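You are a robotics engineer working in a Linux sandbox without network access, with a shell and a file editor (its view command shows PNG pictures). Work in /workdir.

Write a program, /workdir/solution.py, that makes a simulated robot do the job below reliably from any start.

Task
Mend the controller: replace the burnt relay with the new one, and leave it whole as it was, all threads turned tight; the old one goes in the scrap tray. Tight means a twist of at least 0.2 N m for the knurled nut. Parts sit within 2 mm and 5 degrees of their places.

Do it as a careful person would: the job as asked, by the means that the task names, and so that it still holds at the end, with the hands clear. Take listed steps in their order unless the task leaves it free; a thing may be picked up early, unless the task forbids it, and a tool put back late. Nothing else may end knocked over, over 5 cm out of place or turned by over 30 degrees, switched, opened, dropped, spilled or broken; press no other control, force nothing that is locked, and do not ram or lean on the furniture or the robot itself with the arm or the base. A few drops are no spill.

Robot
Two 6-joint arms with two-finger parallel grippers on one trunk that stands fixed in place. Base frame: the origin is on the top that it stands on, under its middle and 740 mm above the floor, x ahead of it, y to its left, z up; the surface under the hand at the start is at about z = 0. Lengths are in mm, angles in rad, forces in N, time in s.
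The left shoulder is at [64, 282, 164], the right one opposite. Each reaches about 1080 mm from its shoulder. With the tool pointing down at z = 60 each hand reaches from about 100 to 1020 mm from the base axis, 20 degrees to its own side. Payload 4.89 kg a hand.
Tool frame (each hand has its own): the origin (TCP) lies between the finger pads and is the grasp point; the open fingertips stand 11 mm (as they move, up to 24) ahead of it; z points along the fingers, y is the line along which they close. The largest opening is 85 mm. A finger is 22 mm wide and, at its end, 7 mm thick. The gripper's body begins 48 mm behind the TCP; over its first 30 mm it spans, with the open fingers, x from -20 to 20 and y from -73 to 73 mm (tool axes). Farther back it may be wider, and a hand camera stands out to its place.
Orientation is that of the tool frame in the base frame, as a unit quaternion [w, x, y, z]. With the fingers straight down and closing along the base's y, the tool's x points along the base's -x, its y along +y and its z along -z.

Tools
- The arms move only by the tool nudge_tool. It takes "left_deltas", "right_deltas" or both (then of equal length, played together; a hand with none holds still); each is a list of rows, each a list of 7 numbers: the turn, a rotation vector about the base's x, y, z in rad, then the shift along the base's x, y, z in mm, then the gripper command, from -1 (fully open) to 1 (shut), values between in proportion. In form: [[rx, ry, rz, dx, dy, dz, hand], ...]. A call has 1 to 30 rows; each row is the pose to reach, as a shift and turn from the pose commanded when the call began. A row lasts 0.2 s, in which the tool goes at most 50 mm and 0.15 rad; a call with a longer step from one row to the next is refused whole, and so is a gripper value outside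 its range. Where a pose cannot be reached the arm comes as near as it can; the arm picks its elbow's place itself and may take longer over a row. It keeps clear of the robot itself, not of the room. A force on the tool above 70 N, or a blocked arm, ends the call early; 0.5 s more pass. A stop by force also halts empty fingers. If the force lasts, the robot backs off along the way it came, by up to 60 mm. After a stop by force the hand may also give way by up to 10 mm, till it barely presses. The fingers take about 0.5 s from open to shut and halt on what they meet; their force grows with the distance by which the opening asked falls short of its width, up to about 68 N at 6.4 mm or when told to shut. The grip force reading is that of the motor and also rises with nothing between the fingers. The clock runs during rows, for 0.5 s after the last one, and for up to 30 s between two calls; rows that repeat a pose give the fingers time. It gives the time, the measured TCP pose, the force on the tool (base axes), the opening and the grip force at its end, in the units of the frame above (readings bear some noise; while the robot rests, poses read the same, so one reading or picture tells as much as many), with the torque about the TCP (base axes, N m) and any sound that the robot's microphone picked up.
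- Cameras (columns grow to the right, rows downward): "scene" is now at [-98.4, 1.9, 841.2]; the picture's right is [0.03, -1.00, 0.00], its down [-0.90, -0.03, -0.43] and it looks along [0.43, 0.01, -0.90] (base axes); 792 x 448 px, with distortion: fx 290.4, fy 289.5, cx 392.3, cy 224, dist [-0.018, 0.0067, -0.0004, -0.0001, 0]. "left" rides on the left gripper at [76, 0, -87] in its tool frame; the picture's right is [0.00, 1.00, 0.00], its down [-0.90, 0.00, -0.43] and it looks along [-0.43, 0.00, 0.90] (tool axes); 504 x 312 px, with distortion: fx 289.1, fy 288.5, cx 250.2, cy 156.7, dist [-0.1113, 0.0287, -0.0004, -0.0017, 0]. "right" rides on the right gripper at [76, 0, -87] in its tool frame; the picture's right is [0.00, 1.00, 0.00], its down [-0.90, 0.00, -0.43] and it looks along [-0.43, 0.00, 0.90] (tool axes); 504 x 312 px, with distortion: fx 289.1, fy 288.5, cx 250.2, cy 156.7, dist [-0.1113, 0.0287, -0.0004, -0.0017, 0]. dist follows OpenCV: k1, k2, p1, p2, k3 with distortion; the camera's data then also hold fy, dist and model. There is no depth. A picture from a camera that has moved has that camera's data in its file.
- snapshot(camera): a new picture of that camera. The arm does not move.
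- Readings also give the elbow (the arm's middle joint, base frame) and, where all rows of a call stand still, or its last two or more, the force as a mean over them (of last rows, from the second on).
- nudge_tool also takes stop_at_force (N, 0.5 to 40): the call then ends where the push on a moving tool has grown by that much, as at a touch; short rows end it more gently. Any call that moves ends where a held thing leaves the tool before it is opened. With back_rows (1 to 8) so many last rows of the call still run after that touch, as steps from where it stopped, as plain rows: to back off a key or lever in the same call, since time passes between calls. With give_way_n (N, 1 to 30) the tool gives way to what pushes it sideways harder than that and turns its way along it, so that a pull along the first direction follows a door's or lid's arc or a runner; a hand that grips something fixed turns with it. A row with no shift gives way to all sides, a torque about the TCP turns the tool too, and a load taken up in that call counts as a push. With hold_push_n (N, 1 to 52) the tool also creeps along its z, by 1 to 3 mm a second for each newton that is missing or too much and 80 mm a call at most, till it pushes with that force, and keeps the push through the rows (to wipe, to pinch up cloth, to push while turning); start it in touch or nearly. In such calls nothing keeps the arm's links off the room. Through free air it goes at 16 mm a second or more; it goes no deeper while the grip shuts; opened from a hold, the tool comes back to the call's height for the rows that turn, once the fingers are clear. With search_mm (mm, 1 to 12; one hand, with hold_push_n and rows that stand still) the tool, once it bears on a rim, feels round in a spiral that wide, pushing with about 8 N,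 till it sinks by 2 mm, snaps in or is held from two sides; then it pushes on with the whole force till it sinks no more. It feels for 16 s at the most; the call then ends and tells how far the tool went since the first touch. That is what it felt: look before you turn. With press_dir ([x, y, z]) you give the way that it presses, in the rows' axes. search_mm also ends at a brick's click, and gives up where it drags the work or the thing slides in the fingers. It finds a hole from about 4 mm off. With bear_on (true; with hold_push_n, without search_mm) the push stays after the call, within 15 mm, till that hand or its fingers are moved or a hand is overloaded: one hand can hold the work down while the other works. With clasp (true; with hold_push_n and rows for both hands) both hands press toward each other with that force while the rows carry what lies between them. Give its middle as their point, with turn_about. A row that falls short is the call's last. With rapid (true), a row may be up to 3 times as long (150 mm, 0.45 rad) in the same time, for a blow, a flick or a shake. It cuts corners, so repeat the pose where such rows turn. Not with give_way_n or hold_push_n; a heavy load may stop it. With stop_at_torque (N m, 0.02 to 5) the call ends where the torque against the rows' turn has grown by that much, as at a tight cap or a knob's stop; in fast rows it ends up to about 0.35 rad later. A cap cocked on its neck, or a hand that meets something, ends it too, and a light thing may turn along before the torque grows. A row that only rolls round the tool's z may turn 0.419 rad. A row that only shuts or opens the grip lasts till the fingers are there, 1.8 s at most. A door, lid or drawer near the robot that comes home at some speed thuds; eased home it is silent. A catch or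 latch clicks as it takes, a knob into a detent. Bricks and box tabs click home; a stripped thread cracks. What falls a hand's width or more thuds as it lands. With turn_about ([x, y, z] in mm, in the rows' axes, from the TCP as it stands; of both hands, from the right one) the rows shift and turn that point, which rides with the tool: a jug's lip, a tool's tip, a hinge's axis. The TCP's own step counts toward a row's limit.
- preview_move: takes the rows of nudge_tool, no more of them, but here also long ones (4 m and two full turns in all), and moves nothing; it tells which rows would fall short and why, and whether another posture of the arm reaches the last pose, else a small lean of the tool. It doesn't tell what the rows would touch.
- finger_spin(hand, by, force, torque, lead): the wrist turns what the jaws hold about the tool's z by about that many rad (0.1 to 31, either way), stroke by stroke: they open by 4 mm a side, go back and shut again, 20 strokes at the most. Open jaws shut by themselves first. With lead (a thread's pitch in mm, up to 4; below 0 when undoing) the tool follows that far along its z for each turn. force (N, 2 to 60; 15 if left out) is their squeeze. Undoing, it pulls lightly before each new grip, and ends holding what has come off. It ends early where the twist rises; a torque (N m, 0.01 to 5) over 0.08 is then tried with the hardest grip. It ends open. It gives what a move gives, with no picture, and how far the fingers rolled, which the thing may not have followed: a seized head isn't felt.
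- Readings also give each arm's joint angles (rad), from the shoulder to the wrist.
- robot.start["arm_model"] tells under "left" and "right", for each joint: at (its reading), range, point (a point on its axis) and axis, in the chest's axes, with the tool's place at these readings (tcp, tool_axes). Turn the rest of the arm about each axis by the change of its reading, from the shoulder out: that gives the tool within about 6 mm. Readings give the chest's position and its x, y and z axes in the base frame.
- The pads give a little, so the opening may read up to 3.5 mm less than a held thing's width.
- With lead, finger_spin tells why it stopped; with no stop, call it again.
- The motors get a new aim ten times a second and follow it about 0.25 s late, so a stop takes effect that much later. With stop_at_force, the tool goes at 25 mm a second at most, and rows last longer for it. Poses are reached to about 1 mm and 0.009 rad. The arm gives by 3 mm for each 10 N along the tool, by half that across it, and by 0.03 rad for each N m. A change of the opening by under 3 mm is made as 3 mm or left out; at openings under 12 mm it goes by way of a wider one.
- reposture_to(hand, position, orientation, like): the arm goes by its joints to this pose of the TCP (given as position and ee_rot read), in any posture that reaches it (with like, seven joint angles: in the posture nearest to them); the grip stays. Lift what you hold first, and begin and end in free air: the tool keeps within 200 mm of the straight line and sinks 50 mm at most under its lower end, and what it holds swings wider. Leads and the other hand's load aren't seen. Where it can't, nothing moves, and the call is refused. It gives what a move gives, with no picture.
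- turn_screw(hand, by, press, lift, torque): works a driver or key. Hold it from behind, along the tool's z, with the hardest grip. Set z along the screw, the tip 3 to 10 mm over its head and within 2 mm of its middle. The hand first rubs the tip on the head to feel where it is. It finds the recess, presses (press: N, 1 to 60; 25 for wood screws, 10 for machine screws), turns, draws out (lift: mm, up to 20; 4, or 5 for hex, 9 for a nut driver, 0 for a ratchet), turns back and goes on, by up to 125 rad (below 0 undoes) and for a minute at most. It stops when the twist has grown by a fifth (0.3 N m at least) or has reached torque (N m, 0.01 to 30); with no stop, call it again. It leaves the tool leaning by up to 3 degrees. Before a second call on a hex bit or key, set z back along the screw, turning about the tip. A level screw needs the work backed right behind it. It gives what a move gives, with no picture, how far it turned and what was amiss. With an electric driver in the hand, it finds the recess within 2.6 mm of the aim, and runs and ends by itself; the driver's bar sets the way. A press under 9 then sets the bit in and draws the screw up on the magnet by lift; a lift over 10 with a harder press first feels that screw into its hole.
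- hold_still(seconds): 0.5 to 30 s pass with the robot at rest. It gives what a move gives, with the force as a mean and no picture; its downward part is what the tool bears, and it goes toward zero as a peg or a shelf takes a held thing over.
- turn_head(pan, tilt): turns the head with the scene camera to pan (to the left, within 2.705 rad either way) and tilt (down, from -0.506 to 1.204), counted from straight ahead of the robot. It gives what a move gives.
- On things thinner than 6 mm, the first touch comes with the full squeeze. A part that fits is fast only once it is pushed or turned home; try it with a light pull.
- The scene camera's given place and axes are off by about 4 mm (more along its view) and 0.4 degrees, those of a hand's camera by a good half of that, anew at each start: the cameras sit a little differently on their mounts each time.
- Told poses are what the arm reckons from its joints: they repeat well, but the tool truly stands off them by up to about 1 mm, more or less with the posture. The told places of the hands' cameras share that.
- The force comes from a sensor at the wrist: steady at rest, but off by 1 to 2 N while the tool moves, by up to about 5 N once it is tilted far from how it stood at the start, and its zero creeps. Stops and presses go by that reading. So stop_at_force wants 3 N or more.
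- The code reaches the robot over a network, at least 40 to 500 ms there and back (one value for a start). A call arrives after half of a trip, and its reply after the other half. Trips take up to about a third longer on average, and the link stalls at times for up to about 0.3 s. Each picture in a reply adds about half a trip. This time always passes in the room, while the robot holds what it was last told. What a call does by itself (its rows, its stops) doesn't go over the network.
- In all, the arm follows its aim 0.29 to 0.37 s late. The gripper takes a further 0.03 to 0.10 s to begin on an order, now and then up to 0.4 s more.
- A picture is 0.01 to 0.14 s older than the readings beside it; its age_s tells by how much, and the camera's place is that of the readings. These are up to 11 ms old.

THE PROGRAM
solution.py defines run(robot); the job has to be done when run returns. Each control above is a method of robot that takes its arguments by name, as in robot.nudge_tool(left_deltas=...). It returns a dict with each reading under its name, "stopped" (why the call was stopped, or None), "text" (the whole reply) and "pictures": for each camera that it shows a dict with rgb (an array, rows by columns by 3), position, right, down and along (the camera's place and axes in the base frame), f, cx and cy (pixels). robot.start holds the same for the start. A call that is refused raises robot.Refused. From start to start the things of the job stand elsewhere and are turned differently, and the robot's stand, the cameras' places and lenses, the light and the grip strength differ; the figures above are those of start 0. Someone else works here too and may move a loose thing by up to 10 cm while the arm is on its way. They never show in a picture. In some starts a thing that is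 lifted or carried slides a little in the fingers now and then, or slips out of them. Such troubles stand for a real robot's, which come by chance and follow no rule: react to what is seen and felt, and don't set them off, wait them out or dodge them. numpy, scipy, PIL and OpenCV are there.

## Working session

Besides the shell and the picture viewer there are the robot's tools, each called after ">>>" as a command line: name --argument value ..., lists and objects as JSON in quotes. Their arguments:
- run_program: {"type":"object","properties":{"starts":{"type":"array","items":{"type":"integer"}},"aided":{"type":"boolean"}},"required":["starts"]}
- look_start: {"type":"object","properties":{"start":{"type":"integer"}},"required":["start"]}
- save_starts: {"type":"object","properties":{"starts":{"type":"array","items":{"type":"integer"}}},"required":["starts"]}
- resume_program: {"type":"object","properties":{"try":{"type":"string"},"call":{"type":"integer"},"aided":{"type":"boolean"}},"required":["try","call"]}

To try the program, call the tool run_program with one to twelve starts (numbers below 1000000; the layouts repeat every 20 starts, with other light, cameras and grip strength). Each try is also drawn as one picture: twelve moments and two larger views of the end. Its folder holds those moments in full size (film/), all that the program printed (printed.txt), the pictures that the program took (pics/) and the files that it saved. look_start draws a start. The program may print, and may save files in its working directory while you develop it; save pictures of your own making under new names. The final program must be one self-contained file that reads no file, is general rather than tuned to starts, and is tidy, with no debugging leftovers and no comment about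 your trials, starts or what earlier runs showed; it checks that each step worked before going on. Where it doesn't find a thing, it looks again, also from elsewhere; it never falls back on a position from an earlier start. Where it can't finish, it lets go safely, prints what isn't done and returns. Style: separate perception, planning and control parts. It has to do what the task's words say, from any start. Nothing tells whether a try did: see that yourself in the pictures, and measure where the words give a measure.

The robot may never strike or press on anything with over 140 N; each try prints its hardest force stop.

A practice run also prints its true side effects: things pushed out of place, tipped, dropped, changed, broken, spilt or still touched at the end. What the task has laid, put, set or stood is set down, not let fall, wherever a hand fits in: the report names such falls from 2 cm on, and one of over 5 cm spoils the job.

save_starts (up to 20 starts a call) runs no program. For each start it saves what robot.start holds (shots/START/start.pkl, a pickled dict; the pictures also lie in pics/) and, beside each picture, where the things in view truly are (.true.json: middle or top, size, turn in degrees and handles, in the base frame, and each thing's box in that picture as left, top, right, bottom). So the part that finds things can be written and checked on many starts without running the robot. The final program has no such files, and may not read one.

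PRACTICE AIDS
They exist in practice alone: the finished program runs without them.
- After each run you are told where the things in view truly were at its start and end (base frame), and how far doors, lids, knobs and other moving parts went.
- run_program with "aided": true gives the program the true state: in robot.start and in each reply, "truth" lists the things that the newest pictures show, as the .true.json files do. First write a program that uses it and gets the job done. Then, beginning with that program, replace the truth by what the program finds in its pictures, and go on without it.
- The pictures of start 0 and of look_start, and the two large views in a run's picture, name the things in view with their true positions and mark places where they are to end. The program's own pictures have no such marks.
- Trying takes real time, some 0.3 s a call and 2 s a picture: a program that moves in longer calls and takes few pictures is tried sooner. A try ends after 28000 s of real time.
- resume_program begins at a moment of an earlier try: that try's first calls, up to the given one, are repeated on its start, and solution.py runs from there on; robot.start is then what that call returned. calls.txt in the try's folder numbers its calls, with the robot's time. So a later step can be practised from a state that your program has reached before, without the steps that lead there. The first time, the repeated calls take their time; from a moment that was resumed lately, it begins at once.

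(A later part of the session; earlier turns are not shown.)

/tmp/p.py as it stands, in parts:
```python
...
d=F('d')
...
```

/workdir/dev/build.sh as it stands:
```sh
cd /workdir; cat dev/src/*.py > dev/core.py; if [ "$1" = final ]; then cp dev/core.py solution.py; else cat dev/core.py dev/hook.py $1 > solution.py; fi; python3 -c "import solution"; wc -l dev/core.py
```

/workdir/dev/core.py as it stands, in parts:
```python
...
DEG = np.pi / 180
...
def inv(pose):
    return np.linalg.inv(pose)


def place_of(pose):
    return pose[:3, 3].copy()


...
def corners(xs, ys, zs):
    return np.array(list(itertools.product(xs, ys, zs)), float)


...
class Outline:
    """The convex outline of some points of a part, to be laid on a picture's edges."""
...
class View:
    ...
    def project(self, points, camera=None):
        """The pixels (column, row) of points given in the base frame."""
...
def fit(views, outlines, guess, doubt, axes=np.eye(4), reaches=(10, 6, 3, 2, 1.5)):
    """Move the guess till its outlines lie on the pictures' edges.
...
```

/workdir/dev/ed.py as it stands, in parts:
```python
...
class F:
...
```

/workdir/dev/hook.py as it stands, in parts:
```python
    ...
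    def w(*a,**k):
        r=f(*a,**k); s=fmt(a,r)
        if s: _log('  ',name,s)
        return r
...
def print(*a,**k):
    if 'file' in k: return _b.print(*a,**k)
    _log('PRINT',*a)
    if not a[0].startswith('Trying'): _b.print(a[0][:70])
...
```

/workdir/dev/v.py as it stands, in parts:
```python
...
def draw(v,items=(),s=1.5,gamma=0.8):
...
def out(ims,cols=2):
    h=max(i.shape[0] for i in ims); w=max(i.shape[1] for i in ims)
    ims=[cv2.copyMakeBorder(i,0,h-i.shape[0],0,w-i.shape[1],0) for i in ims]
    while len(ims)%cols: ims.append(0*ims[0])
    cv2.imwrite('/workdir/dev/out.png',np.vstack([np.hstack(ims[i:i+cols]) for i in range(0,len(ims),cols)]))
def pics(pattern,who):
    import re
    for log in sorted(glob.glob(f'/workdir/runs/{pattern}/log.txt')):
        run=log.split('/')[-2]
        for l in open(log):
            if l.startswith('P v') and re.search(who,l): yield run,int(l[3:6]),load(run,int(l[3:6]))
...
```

```bash
cd /workdir && sed -n 290,700p dev/src/g_job.py
```

```text
        return self.bench.controller

    def survey(self):
        """Find the controller and the tray, and learn from the lid how the left camera sits."""
        view = self.overview()
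        rough = find_controller(view)
        for place in corners((300, 450), (0, 200, -200), [0]):
            if rough is None and (view := self.look_over(place)):
                rough = find_controller(view)
        if rough is None:
            raise Lost("the controller cannot be found")
        self.place_controller(rough)
        self.spot(view, self.tray, place_of(rough), 450)

        views = []
        self.travel(self.left, rough @ shift(z=220) @ DOWN, 44)
        for yaw, height, back in ((-150, 190, -25), (-90, 200, 25), (0, 150, -25), (90, 150, 15), (90, 220, 10)):
            tool = rough @ shift(z=height) @ turn(z=yaw * DEG) @ DOWN @ shift(x=back)
            if self.left.arm.suits(tool):
                self.left.go(tool, rest=2)
                views.append(self.left.look())
        error, pose, share = fit_camera_mount(views, CLOSED, rough)
        if share < 0.8:
            raise Trouble("the controller does not look as expected")
        self.left.mount_error = error
        self.place_controller(pose)
        for view in views:
            self.bench.carve(view)
        self.search(self.tray)

    def place_controller(self, pose):
        self.bench.controller = pose
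        self.bench.explain(pose, OPEN_CONTROLLER[0], 14)
        self.lid.pose, self.bar.pose = pose @ shift(z=LID_SEAT), pose @ shift(z=BAR_SEAT)
        for nut, y in zip(self.nuts, STUD_YS):
            nut.pose = pose @ shift(0, y, NUT_SEAT)

    def measure_base(self):
        """The open base has some play in its nest: see where it stands now. Gives the view."""
        hand = self.left
        self.travel(hand, self.nearest(self.controller @ shift(z=135) @ turn(z=yaw) @ ACROSS @ shift(x=-12)
                                       for yaw in (0, np.pi)), 85)
        view = self.look(hand)
        pose, share = fit([view], BOARD, self.controller, LEVEL, reaches=(6, 3, 1.5))
        if share < 0.55:
            raise Trouble("the controller's board is not where it should be")
        self.bench.controller = pose
        return view

    def nearest(self, tools):
        """Of these poses, the one that the left wrist has to turn least for."""
        arm = self.left.arm
        return min(tools, key=lambda tool: abs(arm.roll(tool) - arm.roll(self.left.aim)) + 9 * (not arm.suits(tool)))

    def refine(self, view, part, pose):
        pose, share = fit([view], part.outlines, pose, LEVEL, reaches=(4, 3, 2, 1.5))
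        if share < 0.55:
            raise Trouble(f"the {part.name} is not where it should be")
        part.pose = pose

    # ---- the nuts

    def over_nut(self, place, end):
        """The tool on a nut at that place, with the wrist wound up to one end (1 or -1) of its turn."""
        arm, nut = self.left.arm, self.nuts[0]
        tool = shift(*place) @ shift(z=fingertip(nut.width) - nut.bite) @ DOWN
        return tool @ turn(z=arm.roll(tool) - end * arm.roll_limit)

    def wind_to(self, end):
        """The turn that takes the left wrist to one end (1 or -1)."""
        return end * self.left.arm.roll_limit - self.left.arm.roll(self.left.aim)

    def reach_for_nut(self, nut, end):
        hand = self.left
        self.travel(hand, shift(z=45) @ self.over_nut(place_of(nut.pose), end), nut.width + 11)
        self.refine(self.look(hand), nut, nut.pose)
        tool = self.over_nut(place_of(nut.pose), end)
        hand.settle(shift(z=16) @ tool, speed=150)
        if hand.feel(tool):
            raise Trouble("the fingers met something beside the nut")
        hand.settle(tool)

    def take_off_nut(self, nut, y):
        if nut.fitted:
            self.unscrew(nut)
        else:
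            self.fetch(nut)
        self.set_aside(self.left)

    def unscrew(self, nut):
        """Turn stroke by stroke, with a light tug after each, till the nut comes off in the hand."""
        hand = self.left
        self.reach_for_nut(nut, -1)
        for _ in range(12):
            slack = hand.force[2]
            hand.set_opening(nut.width - 8)
            if abs(hand.opening - nut.width) > 3:
                raise Trouble("the fingers did not get the nut")
            angle = self.wind_to(1)
            rise = min(THREAD_PITCH * angle / (2 * np.pi), STUD_TOP + 7 - nut.pose[2, 3])
            nut.pose = shift(z=rise) @ nut.pose
            hand.roll(angle, rise, then=(2, 2, 2))
            if hand.force[2] > slack - 2.5:
                nut.pose = shift(z=2) @ nut.pose
                self.note_load(hand, nut)
                hand.move(shift(z=4) @ hand.aim, speed=20, rest=2)
                if hand.force[2] > slack - 2.5:
                    nut.fitted = False
                    return
                hand.load, nut.pose = None, shift(z=-2) @ nut.pose
                hand.move(shift(z=-4) @ hand.aim, speed=20)
            hand.move(shift(z=-2) @ hand.aim)
            hand.set_opening(nut.width + 11)
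            hand.roll(self.wind_to(-1), then=(0, 0))
        raise Trouble("the nut does not come off")

    def screw_on(self, nut, y):
        hand = self.left
        if nut.fitted:
            self.reach_for_nut(nut, 1)
        else:
            self.start_nut(nut, y)
        for _ in range(9):
            hand.set_opening(nut.width + 11)
            hand.roll(self.wind_to(1))
            hand.set_opening(nut.width - 3.5)
            angle = self.wind_to(-1)
            sink = min(-THREAD_PITCH * angle / (2 * np.pi), nut.pose[2, 3] - NUT_SEAT)
            nut.pose = shift(z=-sink) @ nut.pose
            if hand.roll(angle, -sink, stop_at_torque=0.15) and nut.pose[2, 3] < NUT_SEAT + 2:
                break
        hand.set_opening(nut.width + 11)
        hand.roll(-hand.arm.roll(hand.aim))
        stopped = self.link.call("finger_spin", hand=hand.side, by=12, force=25, torque=TIGHTENING_TORQUE,
                                 lead=THREAD_PITCH)
        hand.go(shift(z=45) @ hand.aim, speed=150, rest=1)
        if "torque asked" not in str(stopped):
            raise Trouble("the nut did not come tight")
        seat = self.controller @ shift(0, y, NUT_SEAT)
        self.refine(self.look(hand), nut, seat)
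        if gap(nut.pose, seat)[0] > 2:
            raise Trouble("the nut is not down on the lid")

    def start_nut(self, nut, y):
        """Set the nut on its stud and give it a first turn; a tug tells whether it has caught."""
        hand = self.left
        if not self.holder_of(nut):
            self.travel(hand, self.nearest(self.controller @ shift(0, y, 128) @ attitude @ shift(x=-55)
                                           for _, attitude in yawed(DOWN)), 60)
            self.look(hand)
        self.fetch(nut)
        perch = self.controller @ shift(0, y, STUD_TOP + 7)
        self.travel(hand, shift(z=14) @ self.over_nut(place_of(perch), 1))
        for offset in np.r_[np.zeros((1, 3)), circle(1.2, count=4)]:
            self.check_grip(hand)
            if length(hand.load_pose[:2, 3]) > 3.5 or abs(hand.load_pose[2, 2]) < np.cos(5 * DEG):
                break
            target = moved_to(self.over_nut(place_of(perch), 1) @ hand.load_pose, place_of(perch) + offset)
            tool = target @ inv(hand.load_pose)
            hand.settle(shift(z=3) @ tool)
            slack = hand.force[2]
            hand.feel(shift(z=-4) @ tool, 4, speed=5)
            hand.go(shift(z=-1.5) @ hand.aim)
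            angle = self.wind_to(-1)
            hand.roll(angle, THREAD_PITCH * angle / (2 * np.pi), then=(3.5, 3.5, 3.5), axis=place_of(target))
            if hand.force[2] < slack - 2.5:
                hand.go(shift(z=-2) @ hand.aim)
                nut.fitted, nut.pose, hand.load = True, shift(z=-1.5) @ target, None
                hand.set_opening(nut.width + 11)
                hand.settle(self.over_nut(place_of(nut.pose), -1))
                return
            hand.go(shift(z=10) @ hand.aim)
            hand.roll(self.wind_to(1))
        self.set_aside(hand)
        raise Trouble("the nut does not catch its thread")

    # ---- the lid and the bar

    def take_off(self, part, rise):
        hand = self.left
        if part.fitted:
            tool = self.nearest(tool for _, tool in grasps_from_above(part))
            self.travel(hand, tool @ shift(z=-HOVER), part.width + SPARE_OPENING)
            self.refine(self.look(hand), part, part.pose)
            tool = self.nearest(tool for _, tool in grasps_from_above(part))
            hand.settle(tool @ shift(z=-20), speed=150)
            if hand.feel(tool) and gap(hand.pose, tool)[0] > 2:
                raise Trouble(f"the fingers met something beside the {part.name}")
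            self.close_on(hand, part)
            self.lift(hand, rise)
        else:
            self.fetch(part)
        self.set_aside(hand)

    def put_back(self, part, height):
        if part.fitted:
            return
        hand = self.left
        self.fetch(part)
        seat = self.controller @ shift(z=height)
        clear = shift(z=STUD_TOP + 12 + part.size[2] / 2 - height)
        self.travel(hand, clear @ seat @ inv(hand.load_pose))
        if not self.thread_on_studs(seat):
            hand.feel(clear @ seat @ inv(hand.load_pose), 15)
            self.set_aside(hand)
            self.measure_base()
            raise Trouble(f"the {part.name} does not go over the studs")
        part.fallen = True
        self.release(hand, seat)
        if not self.is_seated(self.look(hand), part, seat):
            raise Trouble(f"the {part.name} does not sit right")

    def thread_on_studs(self, seat):
        """Lower the held part till its holes have gone over the studs; True if it gets to its seat."""
        hand = self.left
        tips = STUD_TOP - seat[2, 3] - hand.load.hole_mouth
        for nudge in NUDGES:
            self.check_grip(hand)
            tool = seat @ nudge @ inv(hand.load_pose)
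            hand.settle(shift(z=max(hand.aim[2, 3] - tool[2, 3], tips + 3)) @ tool)
            if hand.feel(shift(z=tips + 2) @ tool):
                return False
            if not hand.feel(shift(z=tips - 3) @ tool, 4, speed=4) or hand.pose[2, 3] < tool[2, 3] + tips - 2:
                hand.feel(shift(z=-3) @ tool, 14, speed=10)
                if hand.pose[2, 3] < tool[2, 3] + 2.5:
                    return True
            hand.settle(shift(z=tips + 8) @ tool, speed=25)
        return False

    @staticmethod
    def is_seated(view, part, seat):
        pose, share = fit([view], part.outlines, seat, LEVEL, reaches=(4, 3, 2, 1.5))
        distance, angle = gap(pose, seat)
        if share > 0.7 and distance < 2 and angle < 3 * DEG:
            part.pose, part.fitted, part.fallen = pose, True, False
            return True
        return False

    # ---- the relays

    def scrap_burnt_relay(self):
        relay, tray = self.burnt, self.tray
        if relay.fitted:
            self.pull_burnt_relay()
        hand = self.take(relay)
        for _ in range(4):
            spot = tray.pose[:2, 3]
            tool = self.choose(hand, [(cost, relay.resting(attitude, *spot, TRAY_FLOOR) @ inv(hand.load_pose))
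                                      for cost, attitude in yawed(levelled(hand.pose @ hand.load_pose))], tray)
            if tool is None:
                break
            place = tool @ hand.load_pose
            self.travel(hand, shift(z=25) @ tool)
            if sees_tray(self.check_grip(hand), tray):
                self.set_down(hand, place)
                return
            lookout = self.choose(hand, lookouts(spot, 130))
            if lookout is None:
                break
            self.travel(hand, lookout)
            if not self.spot(hand.look(), tray, place_of(tray.pose), 150):
                break
        self.set_aside(hand)
        self.search(tray)
        raise Trouble("the burnt relay could not be taken to the tray")

    def pull_burnt_relay(self):
        """Pull with the left hand while the right one holds the base down; they lean apart."""
        hand, relay = self.left, self.burnt
        scorch, warmth = relay_tops(self.measure_base(), self.controller)
        label_turn = np.pi if SOCKET_YS[warmth.argmin()] < 0 else 0.0
        self.socket = shift(0, SOCKET_YS[scorch.argmax()], RELAY_SEAT) @ turn(z=label_turn)
        relay.pose = self.controller @ self.socket
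        here = self.controller @ shift(y=self.socket[1, 3])
        pull = here @ shift(0, 2.5, 48.5) @ turn(x=-21 * DEG) @ turn(z=np.pi) @ ACROSS @ shift(z=-17)
        self.travel(hand, pull @ shift(z=-130), relay.width + 8)
        with self.base_held_down(here):
            hand.settle(pull @ shift(z=-28), speed=150)
            if hand.feel(pull):
                raise Trouble("the fingers met something beside the burnt relay")
            slack = hand.force[2]
            self.close_on(hand, relay)
            while hand.pose[2, 3] < pull[2, 3] + 9 or slack - hand.force[2] > 4:
                if slack - hand.force[2] > 58:
                    raise Trouble("the burnt relay does not come out")
                hand.settle(shift(z=3) @ hand.aim, speed=8)
            relay.fitted = False

    @contextlib.contextmanager
    def base_held_down(self, here):
        """The right hand's open fingers, astride the relays, press on the board beside this socket."""
        left, right = self.left, self.right
        hold = here @ shift(0, -16, BOARD_Z) @ turn(x=34 * DEG) @ ACROSS @ shift(-11, 0, -fingertip(63))
        way_in = [shift(*(back * here[:3, 1] + up * UP)) @ hold for back, up in ((-110, 130), (-30, 60), (-6, 25))]
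        self.travel(right, way_in[0], 63, alone=False)
        try:
            right.go(*way_in, speed=120, rest=2)
            slack = right.force[2]
            if not right.lower_onto(hold, 5) or right.pose[2, 3] - hold[2, 3] > 5:
                raise Trouble("the right hand does not find the base")
            for _ in range(4):
                missing = HOLDING_FORCE - (right.force[2] - slack)
                if missing > 3:
                    right.settle(shift(z=-missing / 3) @ right.aim, speed=12)
            yield
        finally:
            self.relax(left)
            right.move(way_in[-1], speed=60, rest=3)
            right.go(*way_in[::-1], speed=120)
            left.go(shift(z=32) @ left.aim, shift(z=32) @ left.aim @ shift(z=-25), speed=80)

    def stand_up(self, relay):
        """Tip the relay over, a quarter turn at a time, till it stands on its pins."""
        def wanted(part):
            return tipping_grasps(part) if part.pose[2, 2] < 0.7 else []

        for _ in range(6):
            hand = self.holder_of(relay)
            if hand is None:
                if relay.pose[2, 2] > 0.7:
                    return
                if self.pick(relay, wanted, [self.left]):
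                    tool = self.left.pose
                    self.set_aside(self.left, levelled(turn(*-tool[:3, 1] * np.pi / 2) @ tool @ self.left.load_pose))
                    continue
                hand = self.pick(relay, any_grasps, self.link.hands)
            if hand is None:
                break
            self.set_aside(hand, next_grasps=lambda part: wanted(part) or grasps_from_above(part))
        raise Trouble(f"the {relay.name} cannot be stood up")

    def plug_in_new_relay(self):
        hand, relay = self.left, self.new
        self.stand_up(relay)
        self.measure_base()
        self.fetch(relay, lambda part: plugging_grasps(part) if part.pose[2, 2] > 0.7 else [])
        seat = self.controller @ self.socket
        self.travel(hand, shift(z=48) @ seat @ inv(hand.load_pose))
        self.check_grip(hand)
        if hand.feel(shift(z=14) @ seat @ inv(hand.load_pose)):
            raise Trouble("the new relay met something above its socket")
        for nudge in NUDGES:
            tool = seat @ nudge @ inv(hand.load_pose)
            hand.settle(shift(z=14) @ tool)
            if self.press_home(tool):
                break
        else:
            raise Trouble("the new relay does not go into its socket")
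        relay.fitted = True
        self.release(hand, seat)
        self.measure_base()

    def press_home(self, tool):
        """Push the held relay down to its seat; True if it then stands a light pull."""
        hand = self.left
        slack = hand.force[2]
        hand.feel(tool, 6, speed=6)
        if hand.pose[2, 3] - tool[2, 3] > 10:
            return False
        snapped = self.link.heard("snap")
        for _ in range(14):
            push = hand.force[2] - slack
            if push > 54 or (snapped and push > 20):
                break
            hand.go(shift(z=-2.5) @ hand.aim, speed=8, rest=2)
            snapped = snapped or self.link.heard("snap")
        home = hand.pose
        hand.go(shift(z=2) @ home, speed=25, rest=2)
        fast = hand.force[2] < slack - 2.5 and (snapped or home[2, 3] - tool[2, 3] < 1.2)
        hand.go(shift(z=-4) @ home, home, speed=15)
        return fast

    def recover(self, part):
        """Find a part that has slipped out of the fingers; it may have dropped into its seat."""
        height = {self.lid: LID_SEAT, self.bar: BAR_SEAT}.get(part)
        if height and gap(part.pose, self.controller)[0] < 150:
            if self.is_seated(self.look_over(place_of(self.controller)), part, self.controller @ shift(z=height)):
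                return
        self.search(part)

    def inspect(self):
        self.overview()


def attempt(repair, step):
    """Do a step, starting it afresh from how things then lie when something goes wrong."""
    for tries_left in reversed(range(8)):
        try:
            for part in repair.bench.parts:
                if part.fallen:
                    repair.recover(part)
            return step()
        except Trouble as trouble:
            if isinstance(trouble, Lost) or not tries_left:
                raise
            print(f"Trying again: {trouble}.")
            with contextlib.suppress(Trouble):
                repair.back_off()


def run(robot):
    repair = Repair(robot)
    steps = repair.steps()
    try:
        while steps:
            attempt(repair, steps[0][1])
            steps.pop(0)
    except Trouble as trouble:
        print(f"Giving up: {trouble}. Not done: {'; '.join(name for name, _ in steps)}.")
    else:
        print("The relay is replaced and the controller is closed and tight.")
```

```bash
cd /workdir && cat dev/v.py dev/t9.py dev/S dev/L dev/ed.py; ls runs | tail -20
```

```text
import sys,pickle,glob,numpy as np,cv2
sys.path.insert(0,'/workdir/dev')
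from core import *
import core
np.set_printoptions(precision=1,suppress=True,linewidth=200)
def P(T): return 'None' if T is None else '%s r%s'%(place_of(T),turn_of(T)/DEG)
def load(run,k):
    d=pickle.load(open(f'/workdir/runs/{run}/v{k:03d}.pkl' if k is not None else run,'rb'))
    d['pic']['rgb']=cv2.imdecode(d['png'],1)
    v=View(d['pic'],d['err'],d['tool'],d['opening']); v.d=d; v.raw=d['pic']['rgb']
    return v
def mk(name): return dict(nut=make_nut,lid=make_lid,bar=make_bar,tray=make_tray)[name]() if 'relay' not in name else make_relay(name)
def draw(v,items=(),s=1.5,gamma=0.8):
    im=cv2.resize((255*(v.raw/255.)**gamma).astype(np.uint8),None,fx=s,fy=s,interpolation=cv2.INTER_CUBIC)[...,::-1].copy()
    for outlines,pose,col in items:
        if pose is None: continue
        for o in outlines:
            pts,nr,found,seen=match_edges(v,o,pose,1.5)
            local=carried(inv(v.camera)@pose,o.points); fl=(local[:,:2]/np.maximum(local[:,2:],20)*300).astype(np.float32)
            ring=cv2.convexHull(fl,returnPoints=False)[:,0]; q=o.points[ring]
            q=np.concatenate([np.linspace(a,b,8) for a,b in zip(q,np.roll(q,-1,0))])
            px=(v.project(carried(pose,q))+.5)*s-.5
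            cv2.polylines(im,[(px*16).astype(np.int32)],True,col,1,cv2.LINE_AA,4)
            for f in found: cv2.circle(im,tuple(((f+.5)*s).astype(int)),1,(0,0,255),-1)
    return im
def out(ims,cols=2):
    h=max(i.shape[0] for i in ims); w=max(i.shape[1] for i in ims)
    ims=[cv2.copyMakeBorder(i,0,h-i.shape[0],0,w-i.shape[1],0) for i in ims]
    while len(ims)%cols: ims.append(0*ims[0])
    cv2.imwrite('/workdir/dev/out.png',np.vstack([np.hstack(ims[i:i+cols]) for i in range(0,len(ims),cols)]))
def pics(pattern,who):
    import re
    for log in sorted(glob.glob(f'/workdir/runs/{pattern}/log.txt')):
        run=log.split('/')[-2]
        for l in open(log):
            if l.startswith('P v') and re.search(who,l): yield run,int(l[3:6]),load(run,int(l[3:6]))
NAMES={'nut':'knurled nut','lid':'finned lid','bar':'hold-down bar','new relay':'new relay','burnt relay':'burnt relay','tray':'scrap tray'}
def truth(d,name,near):
    c=[t for t in d['truth'] or [] if t['name']==NAMES[name] and 'centre' in t]
    return min(c,key=lambda t:length(np.array(t['centre'])-near)) if c else None
from v import *
import collections,time
# relay finder on all pick views
bad=0;n=0;t0=time.time();sh=[]
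for run,k,v in pics('02[23]_start*','look<look<pick'):
    for name,pose,fitted,_ in v.d['parts']:
        if name=='new relay' and gap(pose,v.tool)[0]<95 and gap(pose,v.tool@shift(z=80))[0]<15:
            if run=='023_start0' and k>45 or run=='023_start10' and k>50: continue
            f=find_relay(v,make_relay('n'),place_of(pose),130); n+=1
            b=max(f,key=lambda e:e[1]) if f else (None,0); sh.append(b[1])
            if b[1]<0.7 or gap(b[0],pose)[1]>0.3: print(run,k,P(b[0]),'%.2f'%b[1],'was',P(pose))
print(n,np.median(sh),(time.time()-t0)/n)
E_=collections.defaultdict(list)
for log in sorted(glob.glob('/workdir/runs/02[23]*/log.txt')):
    lp=None; fs=sorted(glob.glob(log[:-7]+'v*.pkl'))[:70]; D=[pickle.load(open(f,'rb')) for f in fs]
    for i,(f,d) in enumerate(zip(fs,D)):
        if 'note_load' in d['who']:
            name,pose=min([(n,p) for n,p,_,_ in d['parts'] if p is not None and n!='tray'],key=lambda e:length(carried(e[1],(0,0,mk(e[0]).handle))-carried(d['tool'],(0,0,19))))
            class H: pass
            h=H(); h.pose=d['tool']; h.opening=0; h.look=lambda:load(f,None); p=mk(name); p.pose=pose; Worker.note_load(h,p); lp=h.load_pose
        elif d['load'] and d['load']==p.name:
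            r=find_carried(load(f,None),p,lp); e=place_of(r)-place_of(lp); E_[p.name].append(e)
            if length(e)>1.8 or gap(r,lp)[1]>0.01: print(f[14:],p.name,e,turn_of(r@inv(lp))/DEG)
for k,e in E_.items(): print(k,len(e),np.median(e,0),np.median(np.abs(e),0))
#!/usr/bin/env python3
import sys,glob,re,collections
for f in sorted(glob.glob(f'/workdir/runs/{sys.argv[1]}*/log.txt'),key=lambda f:int(re.search(r'start(\d+)',f).group(1))):
    L=open(f).read().split('\n'); c=collections.OrderedDict()
    for i,l in enumerate(L):
        if l.startswith('TROUBLE'):
            k=l[8:70].replace('the ','')
            if 'slipped' in l:
                m=re.match(r'C \S+ (\S+) . \[(.*?)\]',L[i+1]); k=k.replace(' out of fingers','')+' @'+(m.group(1)+' '+','.join('%.0f'%float(x) for x in m.group(2).split()) if m else '')
            c[k]=c.get(k,0)+1
    print(f.split('/')[-2][4:]+':','; '.join(k+(' x%d'%n if n>1 else '') for k,n in c.items()))
#!/bin/bash
# usage: L run_start pattern before after [nth]
f=/workdir/runs/$1/log.txt; n=$(grep -n -E "$2" $f | sed -n "${5:-1}p" | cut -d: -f1)
sed -n "$((n-($3)>0?n-($3):1)),$((n+($4)))p" $f | grep -v -E "^   T ${KEEP:+zzzz}" | sed -E 's/ +/ /g; s/\[ /[/g; s/ \]/]/g; s/\(the readings.*//; s/stopped in row . \(.* changed by as.*/TOUCH/' | cut -c1-${W:-170}
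import re
class F:
    def __init__(s,n):
        import glob; s.p=glob.glob(f'/workdir/dev/src/{n}*.py')[0] if len(n)==1 else n; s.s=open(s.p).read()
    def r(s,a,b,n=1):
        assert s.s.count(a)>=1,('missing',a[:70]); assert n==0 or s.s.count(a)==n,('count',s.s.count(a),a[:70]); s.s=s.s.replace(a,b); return s
    def f(s,name,new):
        """replace a def (top level or method) by name"""
        m=re.search(r'^( *)(@staticmethod\n *)?def %s\('%name,s.s,re.M); assert m,name
        ind=len(m.group(1)); lines=s.s[m.end():].split('\n'); n=1
        while n<len(lines) and (not lines[n].strip() or len(lines[n])-len(lines[n].lstrip())>ind): n+=1
        while not lines[n-1].strip(): n-=1
        end=m.end()+len('\n'.join(lines[:n]))+1
        if not new:
            while s.s[end:end+1]=='\n': end+=1
        s.s=s.s[:m.start()]+new.lstrip('\n')+s.s[end:]; return s
    def w(s): open(s.p,'w').write(s.s)
020_start1
020_start3
020_start4
021_start3
022_start0
022_start1
022_start3
022_start4
023_start0
023_start10
023_start11
023_start13
023_start14
023_start17
023_start2
023_start5
023_start6
023_start7
023_start8
023_start9
```

```bash
cd /workdir/dev && cat > t10.py <<'E'
from v import *
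import collections
def relay(a,h,faces=True):
    body = corners((-a,a), (-a,a), (-h,h))
    f = [Outline(body[body @ normal > 0], facing=normal) for normal in np.r_[np.eye(3), -np.eye(3)]]
    return [Outline(body), *(f if faces else [])]
ims=[]
R=collections.defaultdict(list)
for log in sorted(glob.glob('/workdir/runs/02[23]*/log.txt')):
    run=log.split('/')[-2]
    for _,k,v in pics(run,'check_grip<plug_in'):
        known=v.tool@v.d['load_pose']
        for a,h in ((14,13),(13.8,12.8),(13.6,12.6),(13.8,13),(13.6,13),(14,12.5)):
            p,s=fit([v],relay(a,h),known,(2,2,2,0,0,0),reaches=(6,4,2,1.5,1.5))
            R[a,h].append([*(place_of(inv(v.tool)@p)-place_of(v.d['load_pose'])),s*10])
        if len(ims)<2:
            im=draw(v,[(relay(14,13),known,(0,255,0))],4); c=(v.project(place_of(known))*4).astype(int)
            ims.append(im[max(c[1]-300,0):c[1]+300,c[0]-300:c[0]+300])
for k,r in R.items(): print(k,len(r),np.median(r,0),np.std(r,0))
out(ims)
E
python3 t10.py
```

```text
(14, 13) 9 [-1.8  0.1  2.4  9.8] [1.3 0.4 1.3 1.2]
(13.8, 12.8) 9 [-0.6 -0.2  0.7  9.8] [1.3 0.5 1.2 1.1]
(13.6, 12.6) 9 [ 0.6  0.1 -0.9  9.8] [1.2 0.4 1.2 1.2]
(13.8, 13) 9 [-1.  -0.1  1.3  9.8] [1.2 0.5 1.2 1.1]
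(13.6, 13) 9 [-0.2  0.1  0.3  9.6] [1.2 0.4 1.2 1.2]
(14, 12.5) 9 [-0.8 -0.1  0.7  9.8] [1.3 0.5 1.3 1.1]
```

View /workdir/dev/out.png

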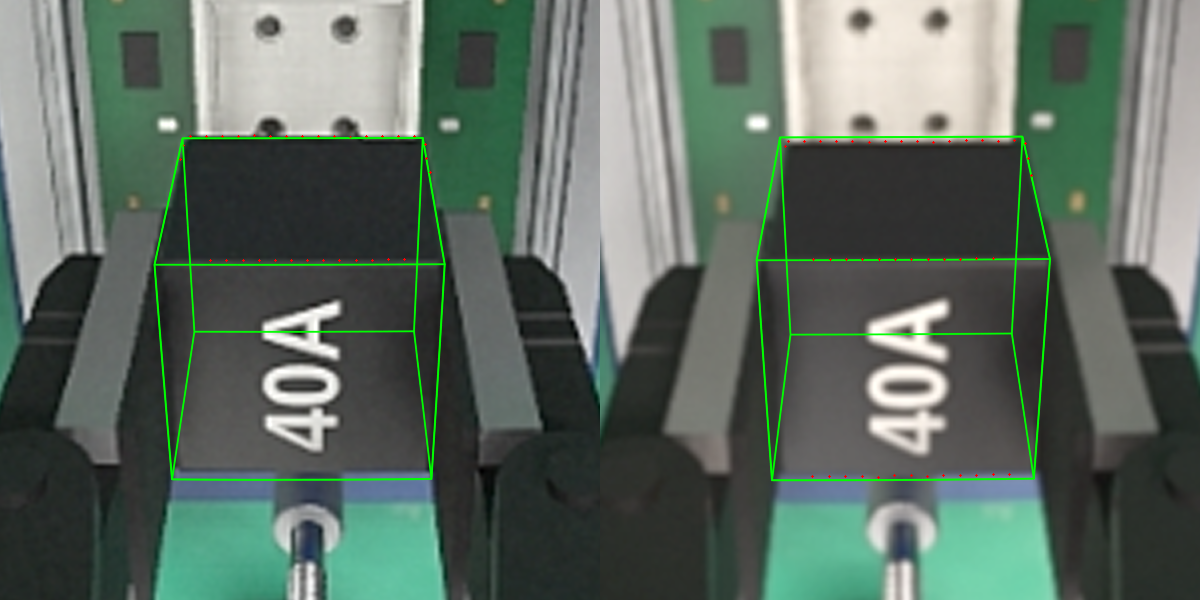

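```bash
cd /workdir/dev && python3 - <<'E'
from ed import F
F('b').r("body = corners((-14, 14), (-14, 14), (-13, 13))","body = corners((-13.7, 13.7), (-13.7, 13.7), (-12.8, 12.8))").w()
F('d').f('find_gripped','''
def find_gripped(view, part, expected):
    """The tool-frame pose of a part that is gripped but still rests where it lay."""
    pose, share = fit([view], part.outlines, view.tool @ expected, (0.2, 0.2, 0, 0, 0, 0.1 * DEG),
                      reaches=(4, 3, 2, 1.5))
    return inv(view.tool) @ pose if share > 0.5 else expected
''').r("(0.02, 0.02, 3, 0, 0, 0)","(0.04, 0.04, 3, 0, 0, 0)").r("if share < 0.75:","if share < 0.65:").w()
F('g').r("hand.load_pose, _ = find_gripped","hand.load_pose = find_gripped").w()
F('/workdir/dev/hook.py').r("""'%s %s d%s %.2f'%(a[1].name,place_of(r[0]),place_of(r[0])-place_of(a[2]),r[1]))""","""'%s %s d%s'%(a[1].name,place_of(r),place_of(r)-place_of(a[2])))""").w()
E
cd ..; bash dev/build.sh; cd dev; python3 t9.py 2>&1 | tail -40
```

```text
1623 dev/core.py
022_start3 33 [449.5 -40.   21. ] r[  0.    0.  -84.1] 0.97 was [450.  -39.8  21.1] r[-0.3  0.2 96. ]
022_start4 28 [570.3 520.9  21. ] r[  0.    0.  148.1] 1.00 was [570.2 520.4  21.7] r[  0.3   0.1 -31.9]
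023_start0 29 [150.2  80.1  21. ] r[ 0.  0. -6.] 1.00 was [150.  80.  21.] r[ -0.    0.  174.4]
023_start10 32 [ 189.3 -198.9   21. ] r[  0.    0.  171.6] 1.00 was [ 190. -200.   21.] r[-0.   0.  -8.4]
023_start10 35 [ 190.5 -198.1   21. ] r[ 0.   0.  -8.5] 1.00 was [ 190. -200.   21.] r[  0.    0.  172.6]
023_start11 32 [369.2 398.6  21. ] r[  0.    0.  -18.7] 1.00 was [370. 400.  21.] r[  0.   -0.  161.8]
023_start13 32 [469.8 -60.7  21. ] r[  -0.    -0.  -156.2] 0.95 was [470. -60.  21.] r[ 0.   0.  24.2]
023_start13 34 [425.  -47.8  14. ] r[88.8 17.5 17.5] 0.90 was [469.8 -60.8  21. ] r[  -0.    -0.  -156.2]
023_start13 42 [471.  -80.2  21. ] r[  -0.    -0.  -156.5] 0.97 was [470. -80.  21.] r[-0.  -0.  22.9]
023_start17 32 [368.5 379.6  21. ] r[  0.    0.  -34.9] 1.00 was [370. 380.  21.] r[  0.   -0.  145.2]
023_start2 30 [350.  320.5  21. ] r[  0.    0.  -28.5] 1.00 was [350. 320.  21.] r[  0.   -0.  152.1]
023_start5 29 [349.1 318.8  21. ] r[  0.    0.  -33.8] 0.98 was [350. 320.  21.] r[ -0.    0.  145.4]
023_start6 48 [457.7 188.7  14. ] r[ 35.4 106.1 106.1] 0.43 was [450. 180.  21.] r[  0.   -0.  141.1]
023_start7 38 [429.8 177.5  21. ] r[0. 0. 6.] 1.00 was [430. 180.  21.] r[  -0.    -0.  -174.5]
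023_start8 32 [351.1 337.7  21. ] r[0.  0.  8.5] 1.00 was [350. 340.  21.] r[  -0.    -0.  -171.2]
023_start9 32 [369.  338.2  21. ] r[  0.    0.  -41.9] 1.00 was [370. 340.  21.] r[ -0.    0.  139.5]
61 0.9827586206896551 0.17909954024142907
022_start0/v017.pkl lid [-0.1 -0.2  6.2] [ 0.  0. -0.]
022_start4/v023.pkl burnt relay [ 2.  -0.   3.6] [0. 0. 0.]
022_start4/v034.pkl bar [-0.   0.1  2.7] [ 0.  0. -0.]
022_start4/v035.pkl bar [-0.8 -0.1  1.1] [ 0.  -4.4  0. ]
023_start13/v012.pkl nut [ 0.7 -0.1  0.5] [0.  2.7 0. ]
023_start13/v048.pkl bar [-0.2  0.1  1.8] [-0.  0. -0.]
023_start14/v012.pkl nut [ 0.   0.  -2.6] [ 0. -0. -0.]
023_start5/v021.pkl bar [-0.3  0.5  0.6] [0. 1. 0.]
023_start5/v041.pkl bar [-0.   0.1  2.8] [0. 0. 0.]
023_start5/v044.pkl bar [-0.3 -0.1  2.2] [-0. -0. -0.]
023_start5/v065.pkl bar [-0.2  0.1  2.2] [0. 0. 0.]
023_start5/v068.pkl bar [-0.   0.1  2.4] [ 0. -0.  0.]
023_start6/v040.pkl new relay [ 1.2 -0.  -1.7] [-0.  0.  0.]
023_start6/v056.pkl bar [ 0.  -0.3  3. ] [-0.  0. -0.]
023_start6/v057.pkl bar [-0.1 -0.2  2.3] [ 0. -0. -0.]
023_start7/v045.pkl bar [-0.3  0.4  1.2] [ 0. -1.  0.]
023_start8/v039.pkl bar [0.3 0.  2.7] [-0.  0. -0.]
023_start9/v034.pkl new relay [ 0.  -0.1  3.7] [0. 0. 0.]
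nut 57 [ 0. -0.  0.] [0.  0.  0.3]
lid 27 [ 0.  -0.  -0.1] [0.1 0.1 0.3]
bar 46 [-0. -0.  0.] [0.1 0.1 0.6]
burnt relay 16 [-0.1 -0.  -0.2] [0.1 0.  0.2]
new relay 57 [-0.  -0.  -0.1] [0.  0.  0.2]
```

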